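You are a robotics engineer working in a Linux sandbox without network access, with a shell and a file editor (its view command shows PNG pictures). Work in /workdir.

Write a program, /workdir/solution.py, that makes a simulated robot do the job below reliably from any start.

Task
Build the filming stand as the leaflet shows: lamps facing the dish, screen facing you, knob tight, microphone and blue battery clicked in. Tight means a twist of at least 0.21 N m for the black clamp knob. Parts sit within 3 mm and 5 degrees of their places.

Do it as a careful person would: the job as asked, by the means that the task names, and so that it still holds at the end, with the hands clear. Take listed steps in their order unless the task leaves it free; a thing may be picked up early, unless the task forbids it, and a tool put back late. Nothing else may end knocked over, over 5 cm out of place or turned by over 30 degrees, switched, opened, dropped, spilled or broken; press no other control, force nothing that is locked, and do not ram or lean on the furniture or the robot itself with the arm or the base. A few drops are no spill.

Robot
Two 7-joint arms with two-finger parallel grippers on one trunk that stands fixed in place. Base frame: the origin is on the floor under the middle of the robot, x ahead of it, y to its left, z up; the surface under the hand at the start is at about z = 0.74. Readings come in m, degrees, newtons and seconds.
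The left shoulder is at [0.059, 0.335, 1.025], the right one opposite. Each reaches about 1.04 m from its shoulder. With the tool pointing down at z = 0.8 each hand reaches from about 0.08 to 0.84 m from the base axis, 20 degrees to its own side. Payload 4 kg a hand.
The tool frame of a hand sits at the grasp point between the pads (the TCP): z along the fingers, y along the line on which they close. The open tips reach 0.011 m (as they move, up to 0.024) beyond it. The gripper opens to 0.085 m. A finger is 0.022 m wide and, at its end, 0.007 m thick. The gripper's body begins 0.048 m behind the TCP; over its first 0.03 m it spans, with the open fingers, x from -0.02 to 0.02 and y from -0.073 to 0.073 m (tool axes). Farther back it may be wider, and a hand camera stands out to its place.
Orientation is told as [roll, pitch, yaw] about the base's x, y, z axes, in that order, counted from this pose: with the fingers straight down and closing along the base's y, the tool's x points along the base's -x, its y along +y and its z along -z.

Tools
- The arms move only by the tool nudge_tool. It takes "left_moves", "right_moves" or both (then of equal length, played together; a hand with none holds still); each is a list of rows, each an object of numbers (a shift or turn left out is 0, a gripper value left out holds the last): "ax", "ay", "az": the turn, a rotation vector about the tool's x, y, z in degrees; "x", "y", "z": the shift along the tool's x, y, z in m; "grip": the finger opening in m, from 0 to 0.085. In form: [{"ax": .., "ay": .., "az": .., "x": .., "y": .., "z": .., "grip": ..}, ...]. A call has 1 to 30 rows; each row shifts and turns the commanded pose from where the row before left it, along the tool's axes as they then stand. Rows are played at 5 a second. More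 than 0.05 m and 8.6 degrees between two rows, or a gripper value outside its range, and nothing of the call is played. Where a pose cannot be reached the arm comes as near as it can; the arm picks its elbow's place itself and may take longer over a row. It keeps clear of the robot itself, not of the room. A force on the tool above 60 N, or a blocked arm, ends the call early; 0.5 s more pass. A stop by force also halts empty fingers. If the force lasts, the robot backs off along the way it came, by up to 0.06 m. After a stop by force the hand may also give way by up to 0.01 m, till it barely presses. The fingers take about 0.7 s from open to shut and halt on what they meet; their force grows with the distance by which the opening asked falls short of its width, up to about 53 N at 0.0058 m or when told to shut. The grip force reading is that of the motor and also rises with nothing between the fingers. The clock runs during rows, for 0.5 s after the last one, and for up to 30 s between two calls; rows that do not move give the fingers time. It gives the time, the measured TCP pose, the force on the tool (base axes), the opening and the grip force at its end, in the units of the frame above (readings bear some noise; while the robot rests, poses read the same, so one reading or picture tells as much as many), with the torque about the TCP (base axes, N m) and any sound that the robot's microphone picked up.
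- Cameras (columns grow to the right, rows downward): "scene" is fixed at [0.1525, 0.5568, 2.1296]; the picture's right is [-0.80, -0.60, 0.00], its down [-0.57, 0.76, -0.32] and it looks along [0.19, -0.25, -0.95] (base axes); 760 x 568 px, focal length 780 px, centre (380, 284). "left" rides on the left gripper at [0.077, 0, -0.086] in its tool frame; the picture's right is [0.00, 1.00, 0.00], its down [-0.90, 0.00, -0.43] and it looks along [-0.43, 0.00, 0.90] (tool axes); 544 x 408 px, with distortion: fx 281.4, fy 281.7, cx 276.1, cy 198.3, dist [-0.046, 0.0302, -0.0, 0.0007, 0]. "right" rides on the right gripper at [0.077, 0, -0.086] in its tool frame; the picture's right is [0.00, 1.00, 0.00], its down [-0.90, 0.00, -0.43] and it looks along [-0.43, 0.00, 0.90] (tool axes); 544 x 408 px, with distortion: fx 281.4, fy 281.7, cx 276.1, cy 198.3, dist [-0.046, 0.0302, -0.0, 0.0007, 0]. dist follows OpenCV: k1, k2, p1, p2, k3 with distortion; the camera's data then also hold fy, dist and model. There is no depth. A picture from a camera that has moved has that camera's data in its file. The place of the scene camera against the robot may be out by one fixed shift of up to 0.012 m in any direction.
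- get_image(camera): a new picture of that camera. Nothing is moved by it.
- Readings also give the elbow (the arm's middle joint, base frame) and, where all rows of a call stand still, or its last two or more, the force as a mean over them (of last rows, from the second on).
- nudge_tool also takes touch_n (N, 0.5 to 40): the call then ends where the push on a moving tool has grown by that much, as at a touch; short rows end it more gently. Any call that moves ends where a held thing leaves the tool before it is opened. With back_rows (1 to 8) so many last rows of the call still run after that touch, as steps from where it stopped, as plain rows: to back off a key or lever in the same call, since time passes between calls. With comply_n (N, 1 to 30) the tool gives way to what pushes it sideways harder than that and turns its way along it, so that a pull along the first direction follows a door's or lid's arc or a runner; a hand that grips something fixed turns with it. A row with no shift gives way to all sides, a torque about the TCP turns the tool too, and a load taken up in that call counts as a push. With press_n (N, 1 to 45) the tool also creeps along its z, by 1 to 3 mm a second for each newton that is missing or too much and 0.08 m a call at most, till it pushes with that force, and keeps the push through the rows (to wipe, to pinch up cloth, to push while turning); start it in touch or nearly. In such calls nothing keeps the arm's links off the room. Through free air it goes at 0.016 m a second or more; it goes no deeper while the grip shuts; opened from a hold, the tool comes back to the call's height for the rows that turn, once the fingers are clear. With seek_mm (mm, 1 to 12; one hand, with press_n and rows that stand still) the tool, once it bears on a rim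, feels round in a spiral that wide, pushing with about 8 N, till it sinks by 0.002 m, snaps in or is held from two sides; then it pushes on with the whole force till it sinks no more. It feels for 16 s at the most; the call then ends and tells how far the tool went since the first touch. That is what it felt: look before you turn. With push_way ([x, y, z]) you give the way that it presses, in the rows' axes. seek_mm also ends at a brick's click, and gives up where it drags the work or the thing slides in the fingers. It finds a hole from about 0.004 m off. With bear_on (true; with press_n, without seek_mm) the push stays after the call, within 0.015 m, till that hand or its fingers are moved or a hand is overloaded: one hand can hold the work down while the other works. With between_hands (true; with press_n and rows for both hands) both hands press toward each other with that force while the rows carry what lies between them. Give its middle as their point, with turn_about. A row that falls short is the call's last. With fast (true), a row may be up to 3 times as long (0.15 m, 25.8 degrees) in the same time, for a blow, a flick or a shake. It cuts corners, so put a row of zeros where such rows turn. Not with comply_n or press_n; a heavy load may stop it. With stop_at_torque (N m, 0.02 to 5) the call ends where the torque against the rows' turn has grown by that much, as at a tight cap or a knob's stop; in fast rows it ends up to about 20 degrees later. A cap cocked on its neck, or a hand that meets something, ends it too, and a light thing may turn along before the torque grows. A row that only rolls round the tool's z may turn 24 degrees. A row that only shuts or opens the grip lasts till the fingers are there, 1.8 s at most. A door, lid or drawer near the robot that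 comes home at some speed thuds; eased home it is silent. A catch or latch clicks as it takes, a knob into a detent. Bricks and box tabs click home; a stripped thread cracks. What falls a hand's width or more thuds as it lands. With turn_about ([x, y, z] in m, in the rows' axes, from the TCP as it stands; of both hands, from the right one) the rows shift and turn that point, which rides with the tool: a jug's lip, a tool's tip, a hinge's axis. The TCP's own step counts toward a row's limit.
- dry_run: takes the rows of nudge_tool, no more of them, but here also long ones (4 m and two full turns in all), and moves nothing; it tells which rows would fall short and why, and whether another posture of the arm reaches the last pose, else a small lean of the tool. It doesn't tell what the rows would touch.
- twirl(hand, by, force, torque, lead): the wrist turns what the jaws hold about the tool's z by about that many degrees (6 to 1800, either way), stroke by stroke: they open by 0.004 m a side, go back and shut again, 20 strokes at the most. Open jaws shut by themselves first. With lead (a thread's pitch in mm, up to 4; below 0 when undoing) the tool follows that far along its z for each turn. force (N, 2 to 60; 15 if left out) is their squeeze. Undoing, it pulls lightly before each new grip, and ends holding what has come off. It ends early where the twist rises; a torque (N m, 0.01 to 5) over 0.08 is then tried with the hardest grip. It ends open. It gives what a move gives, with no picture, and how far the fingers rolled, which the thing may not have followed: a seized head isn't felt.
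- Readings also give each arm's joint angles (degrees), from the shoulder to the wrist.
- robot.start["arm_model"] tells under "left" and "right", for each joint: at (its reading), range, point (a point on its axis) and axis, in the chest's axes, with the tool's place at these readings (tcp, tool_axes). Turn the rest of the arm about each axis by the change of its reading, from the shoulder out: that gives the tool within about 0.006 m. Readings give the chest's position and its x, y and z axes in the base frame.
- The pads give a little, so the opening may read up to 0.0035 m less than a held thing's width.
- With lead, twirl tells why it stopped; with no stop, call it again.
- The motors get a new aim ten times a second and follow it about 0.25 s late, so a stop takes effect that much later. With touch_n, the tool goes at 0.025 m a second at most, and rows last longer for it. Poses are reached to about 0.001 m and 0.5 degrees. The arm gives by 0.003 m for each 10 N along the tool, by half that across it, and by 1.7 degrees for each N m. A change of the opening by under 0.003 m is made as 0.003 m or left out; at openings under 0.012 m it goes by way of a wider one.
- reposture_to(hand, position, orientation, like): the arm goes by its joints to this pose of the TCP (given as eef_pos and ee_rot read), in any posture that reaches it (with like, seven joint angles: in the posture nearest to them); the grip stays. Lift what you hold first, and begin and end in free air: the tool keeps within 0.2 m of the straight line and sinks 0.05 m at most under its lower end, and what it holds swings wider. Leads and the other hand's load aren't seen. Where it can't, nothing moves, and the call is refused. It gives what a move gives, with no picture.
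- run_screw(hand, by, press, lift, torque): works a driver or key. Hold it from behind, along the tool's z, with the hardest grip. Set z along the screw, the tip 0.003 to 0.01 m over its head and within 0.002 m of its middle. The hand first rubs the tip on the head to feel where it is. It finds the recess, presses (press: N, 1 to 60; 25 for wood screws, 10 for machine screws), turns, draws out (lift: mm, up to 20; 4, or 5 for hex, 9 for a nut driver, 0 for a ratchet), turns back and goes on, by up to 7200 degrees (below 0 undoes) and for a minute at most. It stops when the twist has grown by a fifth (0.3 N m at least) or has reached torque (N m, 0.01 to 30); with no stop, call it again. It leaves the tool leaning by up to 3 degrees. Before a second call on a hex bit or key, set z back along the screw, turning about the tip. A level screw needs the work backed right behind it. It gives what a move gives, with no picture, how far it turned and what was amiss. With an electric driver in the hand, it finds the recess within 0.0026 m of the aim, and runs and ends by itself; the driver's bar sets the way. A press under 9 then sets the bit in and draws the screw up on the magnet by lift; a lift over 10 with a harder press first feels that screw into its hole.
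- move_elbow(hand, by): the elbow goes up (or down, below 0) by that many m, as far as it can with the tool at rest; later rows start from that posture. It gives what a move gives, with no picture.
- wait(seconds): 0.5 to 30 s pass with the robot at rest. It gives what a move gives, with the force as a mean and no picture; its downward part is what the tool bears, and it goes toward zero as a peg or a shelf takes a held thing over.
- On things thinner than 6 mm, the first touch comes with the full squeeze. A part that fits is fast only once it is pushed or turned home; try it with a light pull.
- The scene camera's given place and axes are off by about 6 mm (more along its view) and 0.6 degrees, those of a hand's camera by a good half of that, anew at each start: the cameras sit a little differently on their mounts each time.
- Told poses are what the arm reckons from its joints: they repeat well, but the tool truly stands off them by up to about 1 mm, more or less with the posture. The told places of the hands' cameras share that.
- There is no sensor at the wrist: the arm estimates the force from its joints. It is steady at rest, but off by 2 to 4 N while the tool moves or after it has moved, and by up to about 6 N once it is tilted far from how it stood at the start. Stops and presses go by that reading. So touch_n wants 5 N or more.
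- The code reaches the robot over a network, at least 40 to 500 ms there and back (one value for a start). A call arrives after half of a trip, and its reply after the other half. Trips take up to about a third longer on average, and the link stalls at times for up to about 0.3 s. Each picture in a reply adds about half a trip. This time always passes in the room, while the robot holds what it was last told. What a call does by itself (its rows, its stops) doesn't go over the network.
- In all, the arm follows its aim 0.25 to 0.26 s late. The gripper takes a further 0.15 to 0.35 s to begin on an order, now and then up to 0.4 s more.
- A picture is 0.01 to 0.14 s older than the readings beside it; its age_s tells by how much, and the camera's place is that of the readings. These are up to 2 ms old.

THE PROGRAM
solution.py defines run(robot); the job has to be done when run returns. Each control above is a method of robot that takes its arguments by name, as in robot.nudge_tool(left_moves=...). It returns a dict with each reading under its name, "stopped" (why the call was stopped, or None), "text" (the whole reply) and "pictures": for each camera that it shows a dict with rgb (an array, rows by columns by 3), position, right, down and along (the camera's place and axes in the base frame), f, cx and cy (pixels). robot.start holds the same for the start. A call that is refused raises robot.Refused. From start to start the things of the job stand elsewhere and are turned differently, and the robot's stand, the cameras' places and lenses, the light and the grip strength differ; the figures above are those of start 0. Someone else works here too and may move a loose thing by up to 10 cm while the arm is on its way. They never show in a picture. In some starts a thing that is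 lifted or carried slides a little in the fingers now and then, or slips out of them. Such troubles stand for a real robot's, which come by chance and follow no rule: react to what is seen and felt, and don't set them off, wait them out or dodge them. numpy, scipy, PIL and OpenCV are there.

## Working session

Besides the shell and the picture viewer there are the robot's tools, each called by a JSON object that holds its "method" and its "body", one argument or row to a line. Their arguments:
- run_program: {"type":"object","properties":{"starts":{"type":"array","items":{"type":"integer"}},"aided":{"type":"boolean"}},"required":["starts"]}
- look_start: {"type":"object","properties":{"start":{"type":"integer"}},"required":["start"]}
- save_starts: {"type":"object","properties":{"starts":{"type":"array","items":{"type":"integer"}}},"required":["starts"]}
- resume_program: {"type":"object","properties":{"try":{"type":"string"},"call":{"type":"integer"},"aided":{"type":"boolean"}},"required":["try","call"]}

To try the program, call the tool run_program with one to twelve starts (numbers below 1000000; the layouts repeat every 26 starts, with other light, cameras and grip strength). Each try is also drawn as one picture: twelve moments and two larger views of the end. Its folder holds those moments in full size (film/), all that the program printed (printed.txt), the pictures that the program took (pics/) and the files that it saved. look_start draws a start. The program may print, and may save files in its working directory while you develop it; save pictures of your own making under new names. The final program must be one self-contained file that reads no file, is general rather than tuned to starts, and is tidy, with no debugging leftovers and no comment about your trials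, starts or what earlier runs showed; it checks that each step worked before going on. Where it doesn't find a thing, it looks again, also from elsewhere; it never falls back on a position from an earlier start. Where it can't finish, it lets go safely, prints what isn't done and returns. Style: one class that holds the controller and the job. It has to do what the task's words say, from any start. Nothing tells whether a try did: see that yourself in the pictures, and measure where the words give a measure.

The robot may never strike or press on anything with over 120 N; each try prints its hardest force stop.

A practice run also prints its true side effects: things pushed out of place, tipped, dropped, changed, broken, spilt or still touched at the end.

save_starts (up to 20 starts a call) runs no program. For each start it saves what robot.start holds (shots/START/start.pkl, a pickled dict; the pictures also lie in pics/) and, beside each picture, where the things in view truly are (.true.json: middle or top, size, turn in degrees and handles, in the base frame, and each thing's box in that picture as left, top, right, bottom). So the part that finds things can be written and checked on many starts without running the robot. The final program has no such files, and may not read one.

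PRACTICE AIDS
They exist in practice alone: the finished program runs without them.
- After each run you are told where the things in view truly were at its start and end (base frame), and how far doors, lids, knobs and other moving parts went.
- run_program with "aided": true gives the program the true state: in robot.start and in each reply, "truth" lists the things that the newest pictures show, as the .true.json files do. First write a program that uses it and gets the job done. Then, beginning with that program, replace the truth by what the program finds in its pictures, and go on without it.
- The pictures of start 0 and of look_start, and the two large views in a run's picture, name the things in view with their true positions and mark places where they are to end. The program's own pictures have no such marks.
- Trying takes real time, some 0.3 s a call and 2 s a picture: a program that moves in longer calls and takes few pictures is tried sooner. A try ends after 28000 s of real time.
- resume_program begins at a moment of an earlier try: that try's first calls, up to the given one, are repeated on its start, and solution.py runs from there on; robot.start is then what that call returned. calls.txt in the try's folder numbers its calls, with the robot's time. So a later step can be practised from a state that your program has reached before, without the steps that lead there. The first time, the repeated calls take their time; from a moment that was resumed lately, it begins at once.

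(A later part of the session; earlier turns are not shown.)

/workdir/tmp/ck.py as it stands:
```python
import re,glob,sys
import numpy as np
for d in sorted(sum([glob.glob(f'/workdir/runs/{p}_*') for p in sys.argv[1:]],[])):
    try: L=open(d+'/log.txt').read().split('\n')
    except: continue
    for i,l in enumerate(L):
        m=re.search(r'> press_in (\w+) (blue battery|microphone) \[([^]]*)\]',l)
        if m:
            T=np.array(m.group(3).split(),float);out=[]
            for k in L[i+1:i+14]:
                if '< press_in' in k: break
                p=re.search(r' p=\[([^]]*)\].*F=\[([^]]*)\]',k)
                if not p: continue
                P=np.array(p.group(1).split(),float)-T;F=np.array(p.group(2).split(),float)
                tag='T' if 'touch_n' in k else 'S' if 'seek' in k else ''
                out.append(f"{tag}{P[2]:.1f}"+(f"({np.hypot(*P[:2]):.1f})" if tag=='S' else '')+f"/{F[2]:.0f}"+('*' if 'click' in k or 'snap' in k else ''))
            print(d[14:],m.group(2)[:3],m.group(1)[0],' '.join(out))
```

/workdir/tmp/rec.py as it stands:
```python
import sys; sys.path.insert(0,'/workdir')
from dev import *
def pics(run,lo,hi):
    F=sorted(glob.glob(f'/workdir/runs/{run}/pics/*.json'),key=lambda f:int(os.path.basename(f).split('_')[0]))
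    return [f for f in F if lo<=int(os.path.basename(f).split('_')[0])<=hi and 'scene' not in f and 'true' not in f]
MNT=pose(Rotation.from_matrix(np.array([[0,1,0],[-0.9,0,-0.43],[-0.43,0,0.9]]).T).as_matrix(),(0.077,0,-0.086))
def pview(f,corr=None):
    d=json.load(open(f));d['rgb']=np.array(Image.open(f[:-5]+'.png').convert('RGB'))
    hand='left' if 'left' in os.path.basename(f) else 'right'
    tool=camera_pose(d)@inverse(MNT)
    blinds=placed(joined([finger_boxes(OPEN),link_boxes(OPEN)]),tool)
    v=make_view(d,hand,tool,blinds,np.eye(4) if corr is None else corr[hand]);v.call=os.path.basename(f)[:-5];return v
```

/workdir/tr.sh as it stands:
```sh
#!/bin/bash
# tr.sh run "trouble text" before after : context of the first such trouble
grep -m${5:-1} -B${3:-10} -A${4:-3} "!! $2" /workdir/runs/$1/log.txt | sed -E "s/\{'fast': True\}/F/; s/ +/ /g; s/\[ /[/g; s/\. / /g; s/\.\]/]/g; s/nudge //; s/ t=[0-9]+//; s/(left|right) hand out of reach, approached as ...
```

{"method": "run_program", "body": {
  "starts": [29,201,73,33,188,193,195,197,199,202,204,206]
}}

```text
start 29: the program ran to its end; ended at 1484 s after 679 calls; force stops 0; side effects: none; picture: runs/049_start29/film.png
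truly, at the start (base frame, m): camera stand base middle [0.668, 0.08, 0.772], turned -90.0 degrees; small tasting dish middle [0.487, 0.265, 0.763], turned -64.0 degrees; white reflector card middle [0.668, 0.465, 0.79], turned -90.0 degrees; blue monitor middle [0.668, 0.31, 0.807], turned -90.0 degrees; white power bank middle [0.802, 0.561, 0.782], turned -31.0 degrees; square column middle [0.748, 0.495, 0.843], turned -90.0 degrees; red boom middle [0.582, 0.437, 0.766], turned -14.0 degrees; small black camera middle [0.615, -0.449, 0.76], turned 156.0 degrees; orange windshield middle [0.564, -0.455, 0.759], turned -169.0 degrees; lamp stalk middle [0.748, 0.41, 0.795], turned -90.0 degrees; grey lamp head middle [0.552, -0.104, 0.775], turned -128.0 degrees; yellow lamp battery middle [0.783, -0.408, 0.76], turned -58.0 degrees; lamp diffuser middle [0.734, -0.134, 0.781], turned -86.0 degrees; lamp stalk middle [0.748, 0.35, 0.795], turned -90.0 degrees; grey lamp head middle [0.449, -0.292, 0.77], turned -118.0 degrees; yellow lamp battery middle [0.487, -0.185, 0.77], turned -149.0 degrees
truly, at the end (base frame, m): camera stand base middle [0.55, 0.075, 0.772], turned -91.0 degrees; small tasting dish middle [0.52, 0.075, 0.768], turned 5.0 degrees; white reflector card middle [0.575, 0.075, 0.795], turned -91.0 degrees; blue monitor middle [0.622, 0.152, 0.812], turned -91.0 degrees; white power bank middle [0.62, -0.004, 0.797], turned -90.0 degrees; square column middle [0.619, 0.074, 0.848], turned -91.0 degrees; red boom middle [0.586, 0.075, 0.917], turned -91.0 degrees; small black camera middle [0.517, 0.077, 0.929], turned 89.0 degrees; orange windshield middle [0.664, 0.075, 0.973], turned 125.0 degrees; grey lamp head middle [0.521, 0.172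, 0.85], turned 0.0 degrees; yellow lamp battery middle [0.518, -0.027, 0.873], turned 0.0 degrees; lamp diffuser middle [0.519, -0.01, 0.86], turned -1.0 degrees; grey lamp head middle [0.518, -0.022, 0.85], turned 179.0 degrees; yellow lamp battery middle [0.521, 0.177, 0.873], turned 180.0 degrees; lamp diffuser middle [0.521, 0.159, 0.86], turned 180.0 degrees; black clamp knob middle [0.618, 0.075, 0.943], turned 33.0 degrees
windshield: the windshield is not as it was
blue battery: the blue battery did not click
The filming stand is built.
troubles=3 calls=679 t=1484 real=1934 cpu=126

start 201: the program ran to its end; ended at 1463 s after 592 calls; force stops 0; side effects: none; picture: runs/049_start201/film.png
truly, at the start (base frame, m): camera stand base middle [0.562, 0.094, 0.772], turned 179.0 degrees; small tasting dish middle [0.516, 0.285, 0.763], turned 16.0 degrees; white reflector card middle [0.616, 0.47, 0.79], turned -94.0 degrees; blue monitor middle [0.605, 0.315, 0.807], turned -94.0 degrees; white power bank middle [0.734, 0.433, 0.792], turned 84.0 degrees; square column middle [0.698, 0.494, 0.843], turned -94.0 degrees; red boom middle [0.518, 0.434, 0.766], turned 176.0 degrees; small black camera middle [0.766, -0.386, 0.764], turned -149.0 degrees; orange windshield middle [0.679, -0.367, 0.768], turned 48.0 degrees; lamp stalk middle [0.692, 0.409, 0.795], turned -94.0 degrees; grey lamp head middle [0.537, -0.077, 0.775], turned -133.0 degrees; yellow lamp battery middle [0.467, -0.193, 0.77], turned -128.0 degrees; lamp diffuser middle [0.693, -0.13, 0.781], turned -90.0 degrees; lamp stalk middle [0.688, 0.349, 0.795], turned -94.0 degrees; grey lamp head middle [0.408, -0.07, 0.772], turned -10.0 degrees; yellow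 lamp battery middle [0.483, -0.24, 0.77], turned -70.0 degrees
truly, at the end (base frame, m): camera stand base middle [0.52, 0.094, 0.772], turned -91.0 degrees; small tasting dish middle [0.49, 0.095, 0.768], turned -32.0 degrees; white reflector card middle [0.546, 0.094, 0.795], turned -91.0 degrees; blue monitor middle [0.593, 0.171, 0.812], turned -91.0 degrees; white power bank middle [0.59, 0.016, 0.797], turned 89.0 degrees; square column middle [0.589, 0.094, 0.848], turned -91.0 degrees; red boom middle [0.556, 0.095, 0.917], turned -91.0 degrees; small black camera middle [0.488, 0.096, 0.929], turned -92.0 degrees; orange windshield middle [0.634, 0.093, 0.973], turned -167.0 degrees; grey lamp head middle [0.492, 0.191, 0.85], turned -1.0 degrees; yellow lamp battery middle [0.492, 0.196, 0.873], turned 179.0 degrees; lamp diffuser middle [0.489, 0.011, 0.86], turned -1.0 degrees; lamp stalk middle [0.489, -0.005, 0.8], turned -91.0 degrees; grey lamp head middle [0.489, -0.002, 0.85], turned 179.0 degrees; yellow lamp battery middle [0.489, -0.006, 0.873], turned -1.0 degrees; lamp diffuser middle [0.491, 0.179, 0.86], turned 179.0 degrees
base: the base is not as it was
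The filming stand is built.
troubles=2 calls=592 t=1462 real=1842 cpu=118

start 73: the program ran to its end; ended at 1295 s after 633 calls; force stops 0; side effects: none; picture: runs/049_start73/film.png
truly, at the start (base frame, m): camera stand base middle [0.512, 0.024, 0.772], turned -92.0 degrees; small tasting dish middle [0.386, 0.232, 0.763], turned -171.0 degrees; white reflector card middle [0.568, 0.415, 0.79], turned -90.0 degrees; blue monitor middle [0.568, 0.26, 0.807], turned -90.0 degrees; white power bank middle [0.754, 0.29, 0.75], turned -127.0 degrees; square column middle [0.648, 0.445, 0.843], turned -90.0 degrees; red boom middle [0.473, 0.373, 0.766], turned -180.0 degrees; small black camera middle [0.541, -0.234, 0.774], turned -59.0 degrees; orange windshield middle [0.671, -0.482, 0.755], turned -12.0 degrees; lamp stalk middle [0.648, 0.36, 0.795], turned -90.0 degrees; grey lamp head middle [0.406, -0.155, 0.775], turned -33.0 degrees; yellow lamp battery middle [0.734, -0.214, 0.746], turned 118.0 degrees; lamp diffuser middle [0.643, -0.18, 0.781], turned -90.0 degrees; lamp stalk middle [0.648, 0.3, 0.795], turned -90.0 degrees; grey lamp head middle [0.585, -0.462, 0.771], turned -144.0 degrees; yellow lamp battery middle [0.424, -0.276, 0.77], turned -43.0 degrees
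truly, at the end (base frame, m): camera stand base middle [0.512, 0.024, 0.772], turned -92.0 degrees; small tasting dish middle [0.483, 0.025, 0.768], turned 131.0 degrees; white reflector card middle [0.538, 0.023, 0.795], turned -92.0 degrees; blue monitor middle [0.587, 0.1, 0.812], turned -92.0 degrees; white power bank middle [0.581, -0.057, 0.797], turned 88.0 degrees; square column middle [0.582, 0.022, 0.848], turned -92.0 degrees; red boom middle [0.548, 0.024, 0.917], turned -92.0 degrees; small black camera middle [0.48, 0.028, 0.929], turned -93.0 degrees; orange windshield middle [0.627, 0.021, 0.973], turned -34.0 degrees; grey lamp head middle [0.486, 0.122, 0.85], turned -4.0 degrees; yellow lamp battery middle [0.479, -0.076, 0.873], turned 177.0 degrees; lamp diffuser middle [0.479, -0.058, 0.86], turned -3.0 degrees; grey lamp head middle [0.478, -0.071, 0.85], turned 177.0 degrees; yellow lamp battery middle [0.486, 0.127, 0.873], turned -4.0 degrees; lamp diffuser middle [0.485, 0.11, 0.86], turned -4.0 degrees; black clamp knob middle [0.581, 0.023, 0.943], turned -75.0 degrees
blue battery: the blue battery did not click
The filming stand is built.
troubles=2 calls=633 t=1295 real=1807 cpu=102

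start 33: the program ran to its end; ended at 1395 s after 667 calls; force stops 0; side effects: none; picture: runs/049_start33/film.png
truly, at the start (base frame, m): camera stand base middle [0.647, 0.043, 0.772], turned -90.0 degrees; small tasting dish middle [0.49, 0.232, 0.763], turned -94.0 degrees; white reflector card middle [0.668, 0.415, 0.79], turned -90.0 degrees; blue monitor middle [0.668, 0.26, 0.807], turned -90.0 degrees; white power bank middle [0.748, 0.225, 0.792], turned -90.0 degrees; square column middle [0.748, 0.445, 0.843], turned -90.0 degrees; red boom middle [0.542, 0.467, 0.766], turned 83.0 degrees; small black camera middle [0.617, -0.415, 0.774], turned -155.0 degrees; orange windshield middle [0.695, -0.438, 0.768], turned 19.0 degrees; lamp stalk middle [0.748, 0.36, 0.795], turned -90.0 degrees; grey lamp head middle [0.614, -0.207, 0.775], turned 101.0 degrees; yellow lamp battery middle [0.762, -0.301, 0.77], turned 78.0 degrees; lamp diffuser middle [0.735, -0.195, 0.781], turned -90.0 degrees; lamp stalk middle [0.748, 0.3, 0.795], turned -90.0 degrees; grey lamp head middle [0.477, -0.307, 0.775], turned 107.0 degrees; yellow lamp battery middle [0.779, -0.349, 0.77], turned 69.0 degrees
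truly, at the end (base frame, m): camera stand base middle [0.547, 0.026, 0.772], turned -90.0 degrees; small tasting dish middle [0.517, 0.026, 0.768], turned -23.0 degrees; white reflector card middle [0.573, 0.026, 0.795], turned -90.0 degrees; blue monitor middle [0.619, 0.104, 0.812], turned -90.0 degrees; white power bank middle [0.618, -0.052, 0.797], turned -90.0 degrees; square column middle [0.616, 0.026, 0.848], turned -90.0 degrees; red boom middle [0.583, 0.025, 0.917], turned -90.0 degrees; small black camera middle [0.515, 0.025, 0.929], turned -91.0 degrees; orange windshield middle [0.662, 0.024, 0.973], turned 131.0 degrees; grey lamp head middle [0.516, -0.07, 0.85], turned 180.0 degrees; yellow lamp battery middle [0.517, 0.128, 0.873], turned 180.0 degrees; lamp diffuser middle [0.516, -0.057, 0.86], turned 180.0 degrees; grey lamp head middle [0.517, 0.123, 0.85], turned 0.0 degrees; yellow lamp battery middle [0.516, -0.075, 0.873], turned 0.0 degrees; lamp diffuser middle [0.518, 0.111, 0.86], turned 0.0 degrees; black clamp knob middle [0.615, 0.025, 0.943], turned 68.0 degrees
blue battery: the right hand did not get hold of the blue battery
blue battery: the blue battery is not as it was
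The filming stand is built.
troubles=3 calls=667 t=1395 real=1850 cpu=138

start 188: the program ran to its end; ended at 1371 s after 641 calls; force stops 0; side effects: none; picture: runs/049_start188/film.png
truly, at the start (base frame, m): camera stand base middle [0.682, 0.036, 0.772], turned -90.0 degrees; small tasting dish middle [0.587, 0.213, 0.763], turned -3.0 degrees; white reflector card middle [0.668, 0.415, 0.79], turned -90.0 degrees; blue monitor middle [0.668, 0.26, 0.807], turned -90.0 degrees; white power bank middle [0.789, 0.294, 0.792], turned -70.0 degrees; square column middle [0.748, 0.445, 0.843], turned -90.0 degrees; red boom middle [0.598, 0.425, 0.766], turned 178.0 degrees; small black camera middle [0.643, -0.438, 0.773], turned 116.0 degrees; orange windshield middle [0.61, -0.166, 0.768], turned -59.0 degrees; lamp stalk middle [0.748, 0.36, 0.795], turned -90.0 degrees; grey lamp head middle [0.479, -0.174, 0.775], turned -97.0 degrees; yellow lamp battery middle [0.543, -0.132, 0.77], turned 74.0 degrees; lamp diffuser middle [0.739, -0.182, 0.781], turned -89.0 degrees; lamp stalk middle [0.748, 0.3, 0.795], turned -90.0 degrees; grey lamp head middle [0.616, -0.314, 0.775], turned -154.0 degrees; yellow lamp battery middle [0.507, -0.346, 0.77], turned -20.0 degrees
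truly, at the end (base frame, m): camera stand base middle [0.553, 0.031, 0.772], turned -91.0 degrees; small tasting dish middle [0.522, 0.032, 0.768], turned -69.0 degrees; white reflector card middle [0.58, 0.031, 0.795], turned -91.0 degrees; blue monitor middle [0.625, 0.109, 0.812], turned -91.0 degrees; white power bank middle [0.624, -0.047, 0.797], turned -91.0 degrees; square column middle [0.622, 0.031, 0.848], turned -91.0 degrees; red boom middle [0.589, 0.031, 0.917], turned -91.0 degrees; small black camera middle [0.52, 0.032, 0.929], turned 89.0 degrees; orange windshield middle [0.667, 0.03, 0.973], turned -9.0 degrees; grey lamp head middle [0.522, -0.065, 0.85], turned 179.0 degrees; yellow lamp battery middle [0.522, -0.069, 0.873], turned -1.0 degrees; lamp diffuser middle [0.523, -0.052, 0.86], turned -1.0 degrees; grey lamp head middle [0.524, 0.128, 0.85], turned -1.0 degrees; yellow lamp battery middle [0.524, 0.133, 0.873], turned -1.0 degrees; lamp diffuser middle [0.523, 0.116, 0.86], turned 179.0 degrees; black clamp knob middle [0.621, 0.03, 0.943], turned -82.0 degrees
windshield: the windshield is not as it was
The filming stand is built.
troubles=2 calls=641 t=1371 real=1754 cpu=112

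start 193: the program ran to its end; ended at 1663 s after 697 calls; force stops 0; side effects: none; picture: runs/049_start193/film.png
truly, at the start (base frame, m): camera stand base middle [0.536, 0.081, 0.772], turned -87.0 degrees; small tasting dish middle [0.35, 0.251, 0.763], turned 163.0 degrees; white reflector card middle [0.518, 0.465, 0.79], turned -90.0 degrees; blue monitor middle [0.518, 0.31, 0.807], turned -90.0 degrees; white power bank middle [0.504, 0.242, 0.792], turned 13.0 degrees; square column middle [0.598, 0.495, 0.843], turned -90.0 degrees; red boom middle [0.456, 0.412, 0.766], turned 6.0 degrees; small black camera middle [0.513, -0.27, 0.774], turned -83.0 degrees; orange windshield middle [0.397, -0.244, 0.768], turned -112.0 degrees; lamp stalk middle [0.598, 0.41, 0.795], turned -90.0 degrees; grey lamp head middle [0.592, -0.388, 0.775], turned -54.0 degrees; yellow lamp battery middle [0.539, -0.167, 0.77], turned -125.0 degrees; lamp diffuser middle [0.593, -0.143, 0.781], turned -88.0 degrees; lamp stalk middle [0.598, 0.35, 0.795], turned -90.0 degrees; grey lamp head middle [0.353, -0.096, 0.775], turned -180.0 degrees; yellow lamp battery middle [0.431, -0.406, 0.77], turned 117.0 degrees
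truly, at the end (base frame, m): camera stand base middle [0.536, 0.081, 0.772], turned -87.0 degrees; small tasting dish middle [0.507, 0.079, 0.768], turned 91.0 degrees; white reflector card middle [0.562, 0.082, 0.795], turned -87.0 degrees; blue monitor middle [0.604, 0.163, 0.812], turned -87.0 degrees; white power bank middle [0.613, 0.007, 0.797], turned 93.0 degrees; square column middle [0.606, 0.085, 0.848], turned -87.0 degrees; red boom middle [0.572, 0.084, 0.917], turned -87.0 degrees; small black camera middle [0.504, 0.081, 0.929], turned -87.0 degrees; orange windshield middle [0.651, 0.088, 0.973], turned 120.0 degrees; grey lamp head middle [0.512, -0.018, 0.85], turned -177.0 degrees; yellow lamp battery middle [0.501, 0.18, 0.873], turned 3.0 degrees; lamp diffuser middle [0.502, 0.163, 0.86], turned 3.0 degrees; grey lamp head middle [0.501, 0.175, 0.85], turned 3.0 degrees; yellow lamp battery middle [0.512, -0.023, 0.873], turned -177.0 degrees; lamp diffuser middle [0.511, -0.006, 0.86], turned -177.0 degrees; black clamp knob middle [0.605, 0.086, 0.943], turned 148.0 degrees
camera: the camera is not as it was
windshield: the windshield does not go into its seat
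blue battery: the blue battery did not click
The filming stand is built.
troubles=4 calls=697 t=1663 real=2237 cpu=116

start 195: the program ran to its end; ended at 1518 s after 678 calls; force stops 0; side effects: none; picture: runs/049_start195/film.png
truly, at the start (base frame, m): camera stand base middle [0.595, 0.062, 0.772], turned 172.0 degrees; small tasting dish middle [0.573, 0.248, 0.763], turned 9.0 degrees; white reflector card middle [0.666, 0.451, 0.79], turned -87.0 degrees; blue monitor middle [0.674, 0.297, 0.807], turned -87.0 degrees; white power bank middle [0.708, 0.336, 0.792], turned 89.0 degrees; square column middle [0.745, 0.485, 0.843], turned -87.0 degrees; red boom middle [0.567, 0.435, 0.766], turned -163.0 degrees; small black camera middle [0.498, -0.387, 0.773], turned -39.0 degrees; orange windshield middle [0.623, -0.257, 0.768], turned 85.0 degrees; lamp stalk middle [0.749, 0.401, 0.795], turned -87.0 degrees; grey lamp head middle [0.526, -0.101, 0.775], turned -18.0 degrees; yellow lamp battery middle [0.482, -0.175, 0.77], turned 49.0 degrees; lamp diffuser middle [0.743, -0.13, 0.781], turned -90.0 degrees; lamp stalk middle [0.752, 0.341, 0.795], turned -87.0 degrees; grey lamp head middle [0.547, -0.298, 0.775], turned 83.0 degrees; yellow lamp battery middle [0.64, -0.38, 0.77], turned -52.0 degrees
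truly, at the end (base frame, m): camera stand base middle [0.546, 0.072, 0.772], turned -90.0 degrees; small tasting dish middle [0.516, 0.071, 0.768], turned 82.0 degrees; white reflector card middle [0.574, 0.072, 0.795], turned -90.0 degrees; blue monitor middle [0.619, 0.149, 0.812], turned -90.0 degrees; white power bank middle [0.618, -0.007, 0.797], turned 90.0 degrees; square column middle [0.616, 0.072, 0.848], turned -90.0 degrees; red boom middle [0.583, 0.073, 0.917], turned -91.0 degrees; small black camera middle [0.514, 0.074, 0.929], turned -91.0 degrees; orange windshield middle [0.661, 0.073, 0.973], turned 33.0 degrees; lamp stalk middle [0.516, -0.028, 0.8], turned -91.0 degrees; grey lamp head middle [0.517, 0.168, 0.85], turned 1.0 degrees; yellow lamp battery middle [0.517, 0.173, 0.873], turned 1.0 degrees; lamp diffuser middle [0.516, -0.012, 0.86], turned 179.0 degrees; grey lamp head middle [0.516, -0.025, 0.85], turned 179.0 degrees; yellow lamp battery middle [0.515, -0.029, 0.873], turned -1.0 degrees; lamp diffuser middle [0.517, 0.156, 0.86], turned -179.0 degrees
blue battery: the blue battery did not click
The filming stand is built.
troubles=2 calls=678 t=1518 real=2001 cpu=116

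start 197: the program ran to its end; ended at 1506 s after 663 calls; force stops 0; side effects: none; picture: runs/049_start197/film.png
truly, at the start (base frame, m): camera stand base middle [0.499, 0.091, 0.772], turned -174.0 degrees; small tasting dish middle [0.475, 0.325, 0.763], turned 16.0 degrees; white reflector card middle [0.572, 0.455, 0.79], turned -91.0 degrees; blue monitor middle [0.571, 0.3, 0.807], turned -91.0 degrees; white power bank middle [0.756, 0.436, 0.75], turned 71.0 degrees; square column middle [0.653, 0.484, 0.843], turned -91.0 degrees; red boom middle [0.493, 0.52, 0.764], turned -169.0 degrees; small black camera middle [0.367, -0.154, 0.773], turned -118.0 degrees; orange windshield middle [0.393, -0.354, 0.768], turned -96.0 degrees; lamp stalk middle [0.652, 0.399, 0.795], turned -91.0 degrees; grey lamp head middle [0.71, -0.243, 0.77], turned 50.0 degrees; yellow lamp battery middle [0.397, -0.408, 0.76], turned 154.0 degrees; lamp diffuser middle [0.636, -0.124, 0.781], turned -92.0 degrees; lamp stalk middle [0.651, 0.339, 0.795], turned -91.0 degrees; grey lamp head middle [0.507, -0.108, 0.775], turned -12.0 degrees; yellow lamp battery middle [0.375, -0.242, 0.77], turned -145.0 degrees
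truly, at the end (base frame, m): camera stand base middle [0.497, 0.078, 0.772], turned -90.0 degrees; small tasting dish middle [0.467, 0.078, 0.768], turned -48.0 degrees; white reflector card middle [0.523, 0.079, 0.795], turned -90.0 degrees; blue monitor middle [0.57, 0.156, 0.812], turned -90.0 degrees; white power bank middle [0.569, 0.0, 0.797], turned -90.0 degrees; square column middle [0.567, 0.079, 0.848], turned -90.0 degrees; red boom middle [0.534, 0.079, 0.917], turned -90.0 degrees; small black camera middle [0.465, 0.081, 0.929], turned -91.0 degrees; orange windshield middle [0.612, 0.08, 0.973], turned -155.0 degrees; grey lamp head middle [0.467, -0.018, 0.85], turned 180.0 degrees; yellow lamp battery middle [0.468, -0.023, 0.873], turned 180.0 degrees; lamp stalk middle [0.467, -0.022, 0.8], turned -90.0 degrees; grey lamp head middle [0.468, 0.175, 0.85], turned -1.0 degrees; yellow lamp battery middle [0.468, 0.18, 0.873], turned 179.0 degrees; lamp diffuser middle [0.467, -0.005, 0.86], turned 180.0 degrees; black clamp knob middle [0.566, 0.079, 0.943], turned -128.0 degrees
reflector card: the card slipped out of the left hand
the left hand did not arrive: stopped in row 2 (left hand): the held thing left the tool; the commanded pose i
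monitor: the monitor slipped out of the left hand
the left hand did not arrive: stopped in row 2 (left hand): the held thing left the tool; the commanded pose i
blue battery: the blue battery did not click
The filming stand is built.
troubles=6 calls=663 t=1506 real=1933 cpu=103

start 199: the program ran to its end; ended at 1354 s after 591 calls; force stops 0; side effects: none; picture: runs/049_start199/film.png
truly, at the start (base frame, m): camera stand base middle [0.589, 0.043, 0.772], turned 9.0 degrees; small tasting dish middle [0.44, 0.25, 0.763], turned 1.0 degrees; white reflector card middle [0.618, 0.415, 0.79], turned -90.0 degrees; blue monitor middle [0.618, 0.26, 0.807], turned -90.0 degrees; white power bank middle [0.698, 0.225, 0.792], turned -90.0 degrees; square column middle [0.698, 0.445, 0.843], turned -90.0 degrees; red boom middle [0.471, 0.461, 0.766], turned -128.0 degrees; small black camera middle [0.602, -0.156, 0.774], turned 108.0 degrees; orange windshield middle [0.726, -0.337, 0.768], turned 10.0 degrees; lamp stalk middle [0.698, 0.36, 0.795], turned -90.0 degrees; grey lamp head middle [0.399, -0.342, 0.77], turned -59.0 degrees; yellow lamp battery middle [0.543, -0.139, 0.77], turned 91.0 degrees; lamp diffuser middle [0.69, -0.194, 0.781], turned -89.0 degrees; lamp stalk middle [0.698, 0.3, 0.795], turned -90.0 degrees; grey lamp head middle [0.466, -0.199, 0.775], turned 128.0 degrees; yellow lamp battery middle [0.489, -0.454, 0.77], turned -171.0 degrees
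truly, at the end (base frame, m): camera stand base middle [0.519, 0.02, 0.772], turned -89.0 degrees; small tasting dish middle [0.489, 0.02, 0.768], turned -71.0 degrees; white reflector card middle [0.547, 0.021, 0.795], turned -89.0 degrees; blue monitor middle [0.59, 0.099, 0.812], turned -89.0 degrees; white power bank middle [0.591, -0.057, 0.797], turned -89.0 degrees; square column middle [0.588, 0.021, 0.848], turned -89.0 degrees; red boom middle [0.555, 0.021, 0.917], turned -89.0 degrees; small black camera middle [0.486, 0.02, 0.929], turned 91.0 degrees; orange windshield middle [0.633, 0.022, 0.973], turned 82.0 degrees; grey lamp head middle [0.49, -0.077, 0.85], turned -179.0 degrees; yellow lamp battery middle [0.49, -0.082, 0.873], turned 1.0 degrees; lamp diffuser middle [0.49, -0.064, 0.86], turned 1.0 degrees; grey lamp head middle [0.487, 0.117, 0.85], turned 1.0 degrees; yellow lamp battery middle [0.487, 0.122, 0.873], turned -179.0 degrees; lamp diffuser middle [0.487, 0.104, 0.86], turned 1.0 degrees; black clamp knob middle [0.587, 0.021, 0.943], turned 8.0 degrees
right lamp battery: the yellow battery is not as it was
The filming stand is built.
troubles=2 calls=591 t=1354 real=1785 cpu=122

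start 202: the program ran to its end; ended at 1369 s after 682 calls; force stops 0; side effects: none; picture: runs/049_start202/film.png
truly, at the start (base frame, m): camera stand base middle [0.58, 0.133, 0.772], turned -89.0 degrees; small tasting dish middle [0.415, 0.334, 0.76], turned -150.0 degrees; white reflector card middle [0.618, 0.515, 0.79], turned -90.0 degrees; blue monitor middle [0.618, 0.36, 0.807], turned -90.0 degrees; white power bank middle [0.762, 0.389, 0.782], turned -86.0 degrees; square column middle [0.698, 0.545, 0.843], turned -90.0 degrees; red boom middle [0.539, 0.431, 0.766], turned 9.0 degrees; small black camera middle [0.57, -0.107, 0.773], turned -106.0 degrees; orange windshield middle [0.486, -0.039, 0.768], turned -53.0 degrees; lamp stalk middle [0.698, 0.46, 0.795], turned -90.0 degrees; grey lamp head middle [0.487, -0.113, 0.775], turned 2.0 degrees; yellow lamp battery middle [0.452, -0.185, 0.77], turned -179.0 degrees; lamp diffuser middle [0.702, -0.078, 0.781], turned -89.0 degrees; lamp stalk middle [0.698, 0.4, 0.795], turned -90.0 degrees; grey lamp head middle [0.765, -0.13, 0.773], turned 138.0 degrees; yellow lamp battery middle [0.651, -0.377, 0.746], turned 17.0 degrees
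truly, at the end (base frame, m): camera stand base middle [0.521, 0.133, 0.772], turned -90.0 degrees; small tasting dish middle [0.492, 0.133, 0.768], turned 86.0 degrees; white reflector card middle [0.547, 0.133, 0.795], turned -90.0 degrees; blue monitor middle [0.594, 0.211, 0.812], turned -90.0 degrees; white power bank middle [0.593, 0.055, 0.797], turned -90.0 degrees; square column middle [0.591, 0.134, 0.848], turned -90.0 degrees; red boom middle [0.558, 0.134, 0.917], turned -90.0 degrees; small black camera middle [0.49, 0.134, 0.929], turned -91.0 degrees; orange windshield middle [0.636, 0.134, 0.973], turned -102.0 degrees; grey lamp head middle [0.492, 0.23, 0.85], turned 0.0 degrees; yellow lamp battery middle [0.492, 0.235, 0.873], turned 180.0 degrees; lamp diffuser middle [0.491, 0.05, 0.86], turned 180.0 degrees; grey lamp head middle [0.491, 0.037, 0.85], turned 180.0 degrees; yellow lamp battery middle [0.491, 0.033, 0.873], turned 180.0 degrees; lamp diffuser middle [0.492, 0.218, 0.86], turned 180.0 degrees; black clamp knob middle [0.59, 0.134, 0.943], turned -134.0 degrees
camera: the camera slipped out of the left hand
blue battery: the blue battery did not click
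The filming stand is built.
troubles=3 calls=682 t=1369 real=1802 cpu=111

start 204: the program ran to its end; ended at 1308 s after 558 calls; force stops 0; side effects: none; picture: runs/049_start204/film.png
truly, at the start (base frame, m): camera stand base middle [0.474, 0.074, 0.772], turned 164.0 degrees; small tasting dish middle [0.345, 0.269, 0.763], turned -123.0 degrees; white reflector card middle [0.518, 0.465, 0.79], turned -90.0 degrees; blue monitor middle [0.518, 0.31, 0.807], turned -90.0 degrees; white power bank middle [0.598, 0.275, 0.792], turned -90.0 degrees; square column middle [0.598, 0.495, 0.843], turned -90.0 degrees; red boom middle [0.458, 0.357, 0.766], turned -176.0 degrees; small black camera middle [0.59, -0.377, 0.773], turned 140.0 degrees; orange windshield middle [0.548, -0.232, 0.768], turned -131.0 degrees; lamp stalk middle [0.598, 0.41, 0.795], turned -90.0 degrees; grey lamp head middle [0.342, -0.116, 0.775], turned -46.0 degrees; yellow lamp battery middle [0.638, -0.122, 0.77], turned -165.0 degrees; lamp diffuser middle [0.593, -0.13, 0.781], turned -90.0 degrees; lamp stalk middle [0.598, 0.35, 0.795], turned -90.0 degrees; grey lamp head middle [0.366, -0.384, 0.775], turned 42.0 degrees; yellow lamp battery middle [0.472, -0.171, 0.77], turned -116.0 degrees
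truly, at the end (base frame, m): camera stand base middle [0.474, 0.08, 0.772], turned -90.0 degrees; small tasting dish middle [0.444, 0.08, 0.768], turned 139.0 degrees; white reflector card middle [0.502, 0.081, 0.795], turned -90.0 degrees; blue monitor middle [0.546, 0.158, 0.812], turned -90.0 degrees; white power bank middle [0.546, 0.002, 0.797], turned -90.0 degrees; square column middle [0.544, 0.08, 0.848], turned -90.0 degrees; red boom middle [0.51, 0.079, 0.917], turned -90.0 degrees; small black camera middle [0.442, 0.08, 0.929], turned 90.0 degrees; orange windshield middle [0.589, 0.079, 0.973], turned 111.0 degrees; grey lamp head middle [0.444, 0.177, 0.85], turned 0.0 degrees; yellow lamp battery middle [0.444, -0.021, 0.873], turned 180.0 degrees; lamp diffuser middle [0.444, 0.165, 0.86], turned -1.0 degrees; grey lamp head middle [0.444, -0.016, 0.85], turned 180.0 degrees; yellow lamp battery middle [0.445, 0.182, 0.873], turned 179.0 degrees; lamp diffuser middle [0.444, -0.004, 0.86], turned 0.0 degrees; black clamp knob middle [0.543, 0.079, 0.943], turned -42.0 degrees
The filming stand is built.
troubles=1 calls=558 t=1308 real=1723 cpu=102

start 206: the program ran to its end; ended at 1437 s after 654 calls; force stops 0; side effects: none; picture: runs/049_start206/film.png
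truly, at the start (base frame, m): camera stand base middle [0.584, 0.131, 0.772], turned -95.0 degrees; small tasting dish middle [0.473, 0.34, 0.763], turned -90.0 degrees; white reflector card middle [0.618, 0.515, 0.79], turned -90.0 degrees; blue monitor middle [0.618, 0.36, 0.807], turned -90.0 degrees; white power bank middle [0.741, 0.598, 0.792], turned 56.0 degrees; square column middle [0.698, 0.545, 0.843], turned -90.0 degrees; red boom middle [0.523, 0.473, 0.766], turned -180.0 degrees; small black camera middle [0.695, -0.317, 0.773], turned -158.0 degrees; orange windshield middle [0.509, -0.313, 0.768], turned 16.0 degrees; grey lamp head middle [0.414, -0.035, 0.773], turned 161.0 degrees; yellow lamp battery middle [0.734, -0.106, 0.77], turned -141.0 degrees; lamp diffuser middle [0.696, -0.075, 0.781], turned -89.0 degrees; lamp stalk middle [0.698, 0.4, 0.795], turned -90.0 degrees; grey lamp head middle [0.476, -0.156, 0.775], turned 57.0 degrees; yellow lamp battery middle [0.451, -0.283, 0.77], turned 171.0 degrees; lamp diffuser middle [0.697, -0.165, 0.781], turned -89.0 degrees
truly, at the end (base frame, m): camera stand base middle [0.589, 0.144, 0.772], turned -80.0 degrees; small tasting dish middle [0.56, 0.14, 0.768], turned -19.0 degrees; white reflector card middle [0.614, 0.149, 0.795], turned -80.0 degrees; blue monitor middle [0.647, 0.233, 0.812], turned -80.0 degrees; white power bank middle [0.673, 0.08, 0.797], turned -80.0 degrees; square column middle [0.657, 0.156, 0.848], turned -80.0 degrees; red boom middle [0.624, 0.15, 0.917], turned -80.0 degrees; small black camera middle [0.557, 0.14, 0.929], turned -80.0 degrees; orange windshield middle [0.703, 0.163, 0.973], turned -8.0 degrees; lamp stalk middle [0.576, 0.041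, 0.8], turned -80.0 degrees; grey lamp head middle [0.543, 0.235, 0.85], turned 9.0 degrees; yellow lamp battery middle [0.542, 0.24, 0.873], turned 9.0 degrees; lamp diffuser middle [0.545, 0.222, 0.86], turned 9.0 degrees; lamp stalk middle [0.542, 0.238, 0.8], turned -81.0 degrees; grey lamp head middle [0.576, 0.044, 0.85], turned -170.0 degrees; yellow lamp battery middle [0.577, 0.04, 0.873], turned 9.0 degrees
reflector card: the base is not where it was
power bank: the power bank is not as it was
The filming stand is built.
troubles=3 calls=654 t=1436 real=1827 cpu=118
```

```bash
cd /workdir; grep -H "base is not where it was\|base is not as it was" runs/0[2-4]*/log.txt | cut -c1-120; ./tr.sh 049_start206 "reflector card: the base" 12 32 | sed -E 's/ q=\[[^]]*\]//' | cut -c1-170; python tmp/ck.py 049 | grep blu; grep "leant" runs/049_*/log.txt | cut -c1-250; python tmp/ln2.py 049 | head -9
```

```text
runs/023_start109/log.txt:!! base: the base is not as it was
runs/038_start139/log.txt:!! dish: the base is not where it was
runs/038_start139/log.txt:!! dish: the base is not where it was
runs/038_start139/log.txt:!! dish: the base is not where it was
runs/038_start139/log.txt:!! right lamp battery: the base is not where it was
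runs/038_start147/log.txt:!! base: the base is not as it was
runs/044_start169/log.txt:!! base: the base is not as it was
runs/045_start205/log.txt:!! base: the base is not as it was
runs/047_start33/log.txt:!! reflector card: the base is not where it was
runs/049_start201/log.txt:!! base: the base is not as it was
runs/049_start206/log.txt:!! reflector card: the base is not where it was
 #120 l n=2 p=[551.4 122.1 847 ] r=[0 -0 89] F=[-0.2 -0.8 1.3] w=4.0 g=45 
 < line_up cpu=1.0 [551.2 122.1 827.9][179.8 0 -91 ]
 > press_in left reflector card [551.2 122.1 827.9][179.8 0 -91 ] [-0 0 1] 0.0000
 #121 l n=6 {t6} p=[551.3 122 831.2] r=[0 -0 89] F=[1 1.2 2 ] w=4.0 g=45 STOP stopped in row 6 (left hand): touch
 #122 l n=2 {t11} p=[551.6 122 831.2] r=[0 -0 89] F=[-1.6 2.1 10.2] w=4.0 g=44 
 < press_in cpu=0.0 True
#123 l n=2 p=[551.4 122.2 831.2] r=[0 -0 89] F=[0 1.8 1.4] w=25.9 g=0 
#124 l n=4 p=[551.3 121.9 876.2] r=[0 -0 89] F=[0.5 -1.3 0.3] w=25.9 g=0 
#125 l n=2 p=[551.5 122.7 880.6] r=[0 -0 89] F=[1 0.3 0.6] w=25.9 g=0 
> see_seated left card@[551.8 133.6 758.3][-0.1 0.1 -90.7] reflector card
 #126 l n=2 p=[551.5 122.6 880.8] r=[0 -0 89] F=[0.9 0.3 0.5] w=85.3 g=0 
 ~ 0127_015_see_stand_base d=[-0.5 -0.8 0 ][0 0 0.3] due=3337 e=0.08 c=0.57
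!! reflector card: the base is not where it was
> free_hand left
#128 l n=11 F p=[409.7 661.3 1068.6] r=[0 0 90] F=[0.3 0.1 1 ] w=85.3 g=0 
> free_hand right
> find_base_again
 #129 l n=9 F p=[567.1 283.5 956.7] r=[0 35 75] F=[0.6 -0.1 2 ] w=85.3 g=0 
 #131 l n=4 F p=[490.1 183.7 999.7] r=[-12 5 60] F=[0.9 0.5 0.4] w=85.3 g=0 
 #133 l n=4 F p=[514 91.3 1001.4] r=[0 -10 75] F=[0 1.9 0 ] w=85.3 g=0 
 ~ 0134_016_find_base_again_base d=[0.7 1 0 ][-0 0 0] due=6464 e=0.11 c=0.58
 ~ 0134_017_find_base_again_base d=[-0 -0.1 0.3][-0.3 0 0.1] due=6507 e=0.11 c=0.58
 ~ 0134_018_find_base_again_base d=[0 0 -0][0 0 0] due=7025 e=0.73 c=0.96
 ~ 0134_019_find_base_again_base d=[0 0.1 -0.4][0.1 0 0 ] due=7016 e=0.74 c=0.96
 ~ 0134_020_see_trays_greytray d=[-2.6 1.4 -0 ][0 -0 0.9] due=3079 e=0.65 c=0.87
 ~ 0134_021_see_trays_beigetray d=[-0.4 0.3 0 ][-0 -0 0] due=1833 e=0.49 c=0.90
> find_again card@[551.8 133.6 758.3][-0.1 0.1 -90.7]
 #135 l n=5 F p=[594.5 262.1 927.4] r=[12 35 90] F=[-1.6 -0.9 2.8] w=85.3 g=0 
 #137 l n=5 F p=[477.4 246.2 926.8] r=[-12 35 105] F=[0.7 -1.1 0.9] w=85.3 g=0 
 #139 l n=4 F p=[508.9 166 970.3] r=[-12 5 90] F=[-0.5 1.5 0.1] w=85.3 g=0 
 #141 l n=5 F p=[562.7 114.9 975.6] r=[0 -10 120] F=[0.6 0.9 2 ] w=85.3 g=0 
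 ~ 0142_022_see_trays_greytray d=[0 0.2 0 ][-0 -0 0] due=4174 e=0.65 c=0.87
 ~ 0142_023_see_trays_beigetray d=[-0.7 0.7 0 ][0 -0 -0.1] due=1194 e=0.53 c=0.68
 > find_in card@[551.8 133.6 758.3][-0.1 0.1 -90.7] [4] [0.38 -0.07] [0.75 0.33]
 < find_in cpu=0.8 found([551.3 133.7 758.7][-1.1 0 89.1] due=1856 e=0.83 c=0.69 lead=1.00)
> plan_transfer card@[551.3 133.7 758.7][1.1 -0 -90.9]
< plan_transfer cpu=0.2 plan(cost=0.9 left grasp([-0 0 73][180 0 0] w=4 c=0.2) second=None)
> reach_round left card@[551.3 133.7 758.7][1.1 -0 -90.9] grasp([-0 0 73][180 0 0] w=4 c=0.2)
 #143 l n=4 F p=[549.9 133.4 861.4] r=[-1 -0 89] F=[-0.4 -0.2 0.3] w=85.3 g=0 
 ~ 0144_024_reach_round_card d=[-0.1 0.2 -0.1][0.3 -0 -0 ] due=249 e=0.80 c=0.79
 #145 l n=3 p=[550.1 134.2 861.4] r=[-1 0 89] F=[0.8 0.6 0.2] w=25.6 g=0 
 #146 l n=8 {t8} p=[549.5 134.4 832 ] r=[-1 0 89] F=[0.8 -0.2 0.9] w=25.6 g=0 
#147 l n=2 p=[549.5 134.4 832.4] r=[-1 0 89] F=[1.2 0.1 1.6] w=4.0 g=44 
#148 l n=4 p=[549.8 134.1 840.2] r=[-1 0 89] F=[-0.1 0.4 0.5] w=4.0 g=45 
#149 l n=3 p=[549.8 134.4 862.7] r=[-1 0 89] F=[1.1 0.2 0 ] w=4.0 g=45 
049_start188 blu l T13.1/0 S7.6(1.7)/1 T7.4/0 7.1/8 6.6/14 5.4/21 0.7/22* 0.8/15
049_start193 blu l T1.0/1 0.6/8 0.4/17 0.0/26 -0.2/34 -0.6/42 -1.6/46 -2.4/48 -1.7/27
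049_start193 blu r T19.5/-2 S12.6(2.5)/8 T7.6/0 7.1/8 6.8/14 6.5/21 5.7/27 4.9/33 0.1/34* 0.5/22
049_start195 blu l T19.2/-1 S0.8(2.0)/7 0.6/16 0.2/23 -0.1/31 -0.6/40 -0.8/46 -1.2/50 -0.4/29
049_start195 blu r T24.2/-1 S12.5(3.4)/0 T10.8/0 10.5/6 10.2/13 9.5/18 5.4/21* 5.7/14
049_start197 blu l T1.4/-1 0.6/8 0.2/17 0.0/26 -0.9/33 -1.9/41 -2.3/48 -2.5/52 -1.8/27
049_start197 blu r T13.6/-1 S8.0(2.2)/-0 T7.7/-0 7.5/6 7.2/14 5.8/21 4.3/26 3.8/34 0.0/36* 0.5/22
049_start199 blu l T12.1/1 S6.4(0.7)/3 T6.2/3 5.9/10 5.2/18 3.9/24 3.1/31 -0.9/32* -0.3/21
049_start201 blu r T13.6/1 S11.4(1.9)/9 T6.6/3 6.2/10 6.1/16 5.6/23 4.6/29 3.7/34 -2.1/32* -1.5/22
049_start202 blu l T1.0/1 0.7/9 0.4/18 0.1/27 -0.5/37 -0.9/45 -2.2/46 -3.1/50 -2.1/26
049_start202 blu r T13.0/2 S7.4(1.1)/3 T7.0/3 6.8/9 6.1/15 5.0/22 0.7/22* 0.9/16
049_start204 blu l T13.4/0 S8.6(2.1)/7 T6.4/1 5.7/9 5.3/18 4.2/27 -0.2/30* 0.2/15
049_start206 blu l T12.8/1 S7.2(1.1)/2 T6.7/1 6.4/8 5.6/16 4.3/23 0.3/26* 0.6/15
049_start29 blu l T1.9/2 1.6/9 1.4/16 1.1/24 0.7/34 0.5/42 0.2/46 -0.1/50 0.2/28
049_start29 blu r T14.2/1 S12.4(2.2)/8 T8.4/2 7.9/8 7.5/15 7.0/22 6.0/28 4.8/33 0.4/34* 0.8/22
049_start33 blu l T14.7/1 S9.2(0.5)/0 T8.3/1 7.9/9 7.9/16 6.9/24 5.5/30 5.0/37 0.7/38* 1.1/23
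049_start73 blu l T1.2/2 0.9/9 0.7/18 0.4/25 0.0/33 -0.5/41 -0.8/47 -1.1/50 -0.3/30
049_start73 blu r T12.3/0 S6.8(3.5)/2 T6.3/2 6.0/9 5.4/16 4.4/22 3.2/29 -0.9/30* -0.6/20
5941
elbow-mast [(0.07, 0), (0.1, 1), (0.13, 3), (0.16, 7), (0.2, 18), (0.25, 110)]
swivel [(30, 404), (40, 212), (50, 112), (60, 12), (70, 2), (80, 1)]
('049_start204', 485, 'left') look_across [-73 -31 -96 106  -7  36  -6] -25. 35. 150. 90 41 [ -16  121 1382] [ 273   45 1288]
('049_start197', 199, 'left') look_across [ 93  43  56 127  32  -7 -52] -25. 35. 135. 118 35 [  53   39 1329] [ 258   50 1091]
('049_start73', 149, 'left') look_across [ 91  45  48 117  29   3 -52] -25. 35. 135. 127 31 [  62   29 1319] [ 265   -9 1082]
('049_start204', 67, 'right') reach_round [ 90  56  52  85 -33  52 -53] -0. 15. 163. 133 41 [  67   21 1255] [ 310  155 1107]
('049_start193', 466, 'left') look_across [-66 -22 -97 113   3  30 140] -0. -40. 0. 148 30 [ -18  185 1412] [ 246   75 1283]
('049_start188', 166, 'right') look_across [ 86  49  47 103  -4  10 -19] 25. 35. -135. 155 33 [  89  -10 1297] [ 314   60 1089]
```

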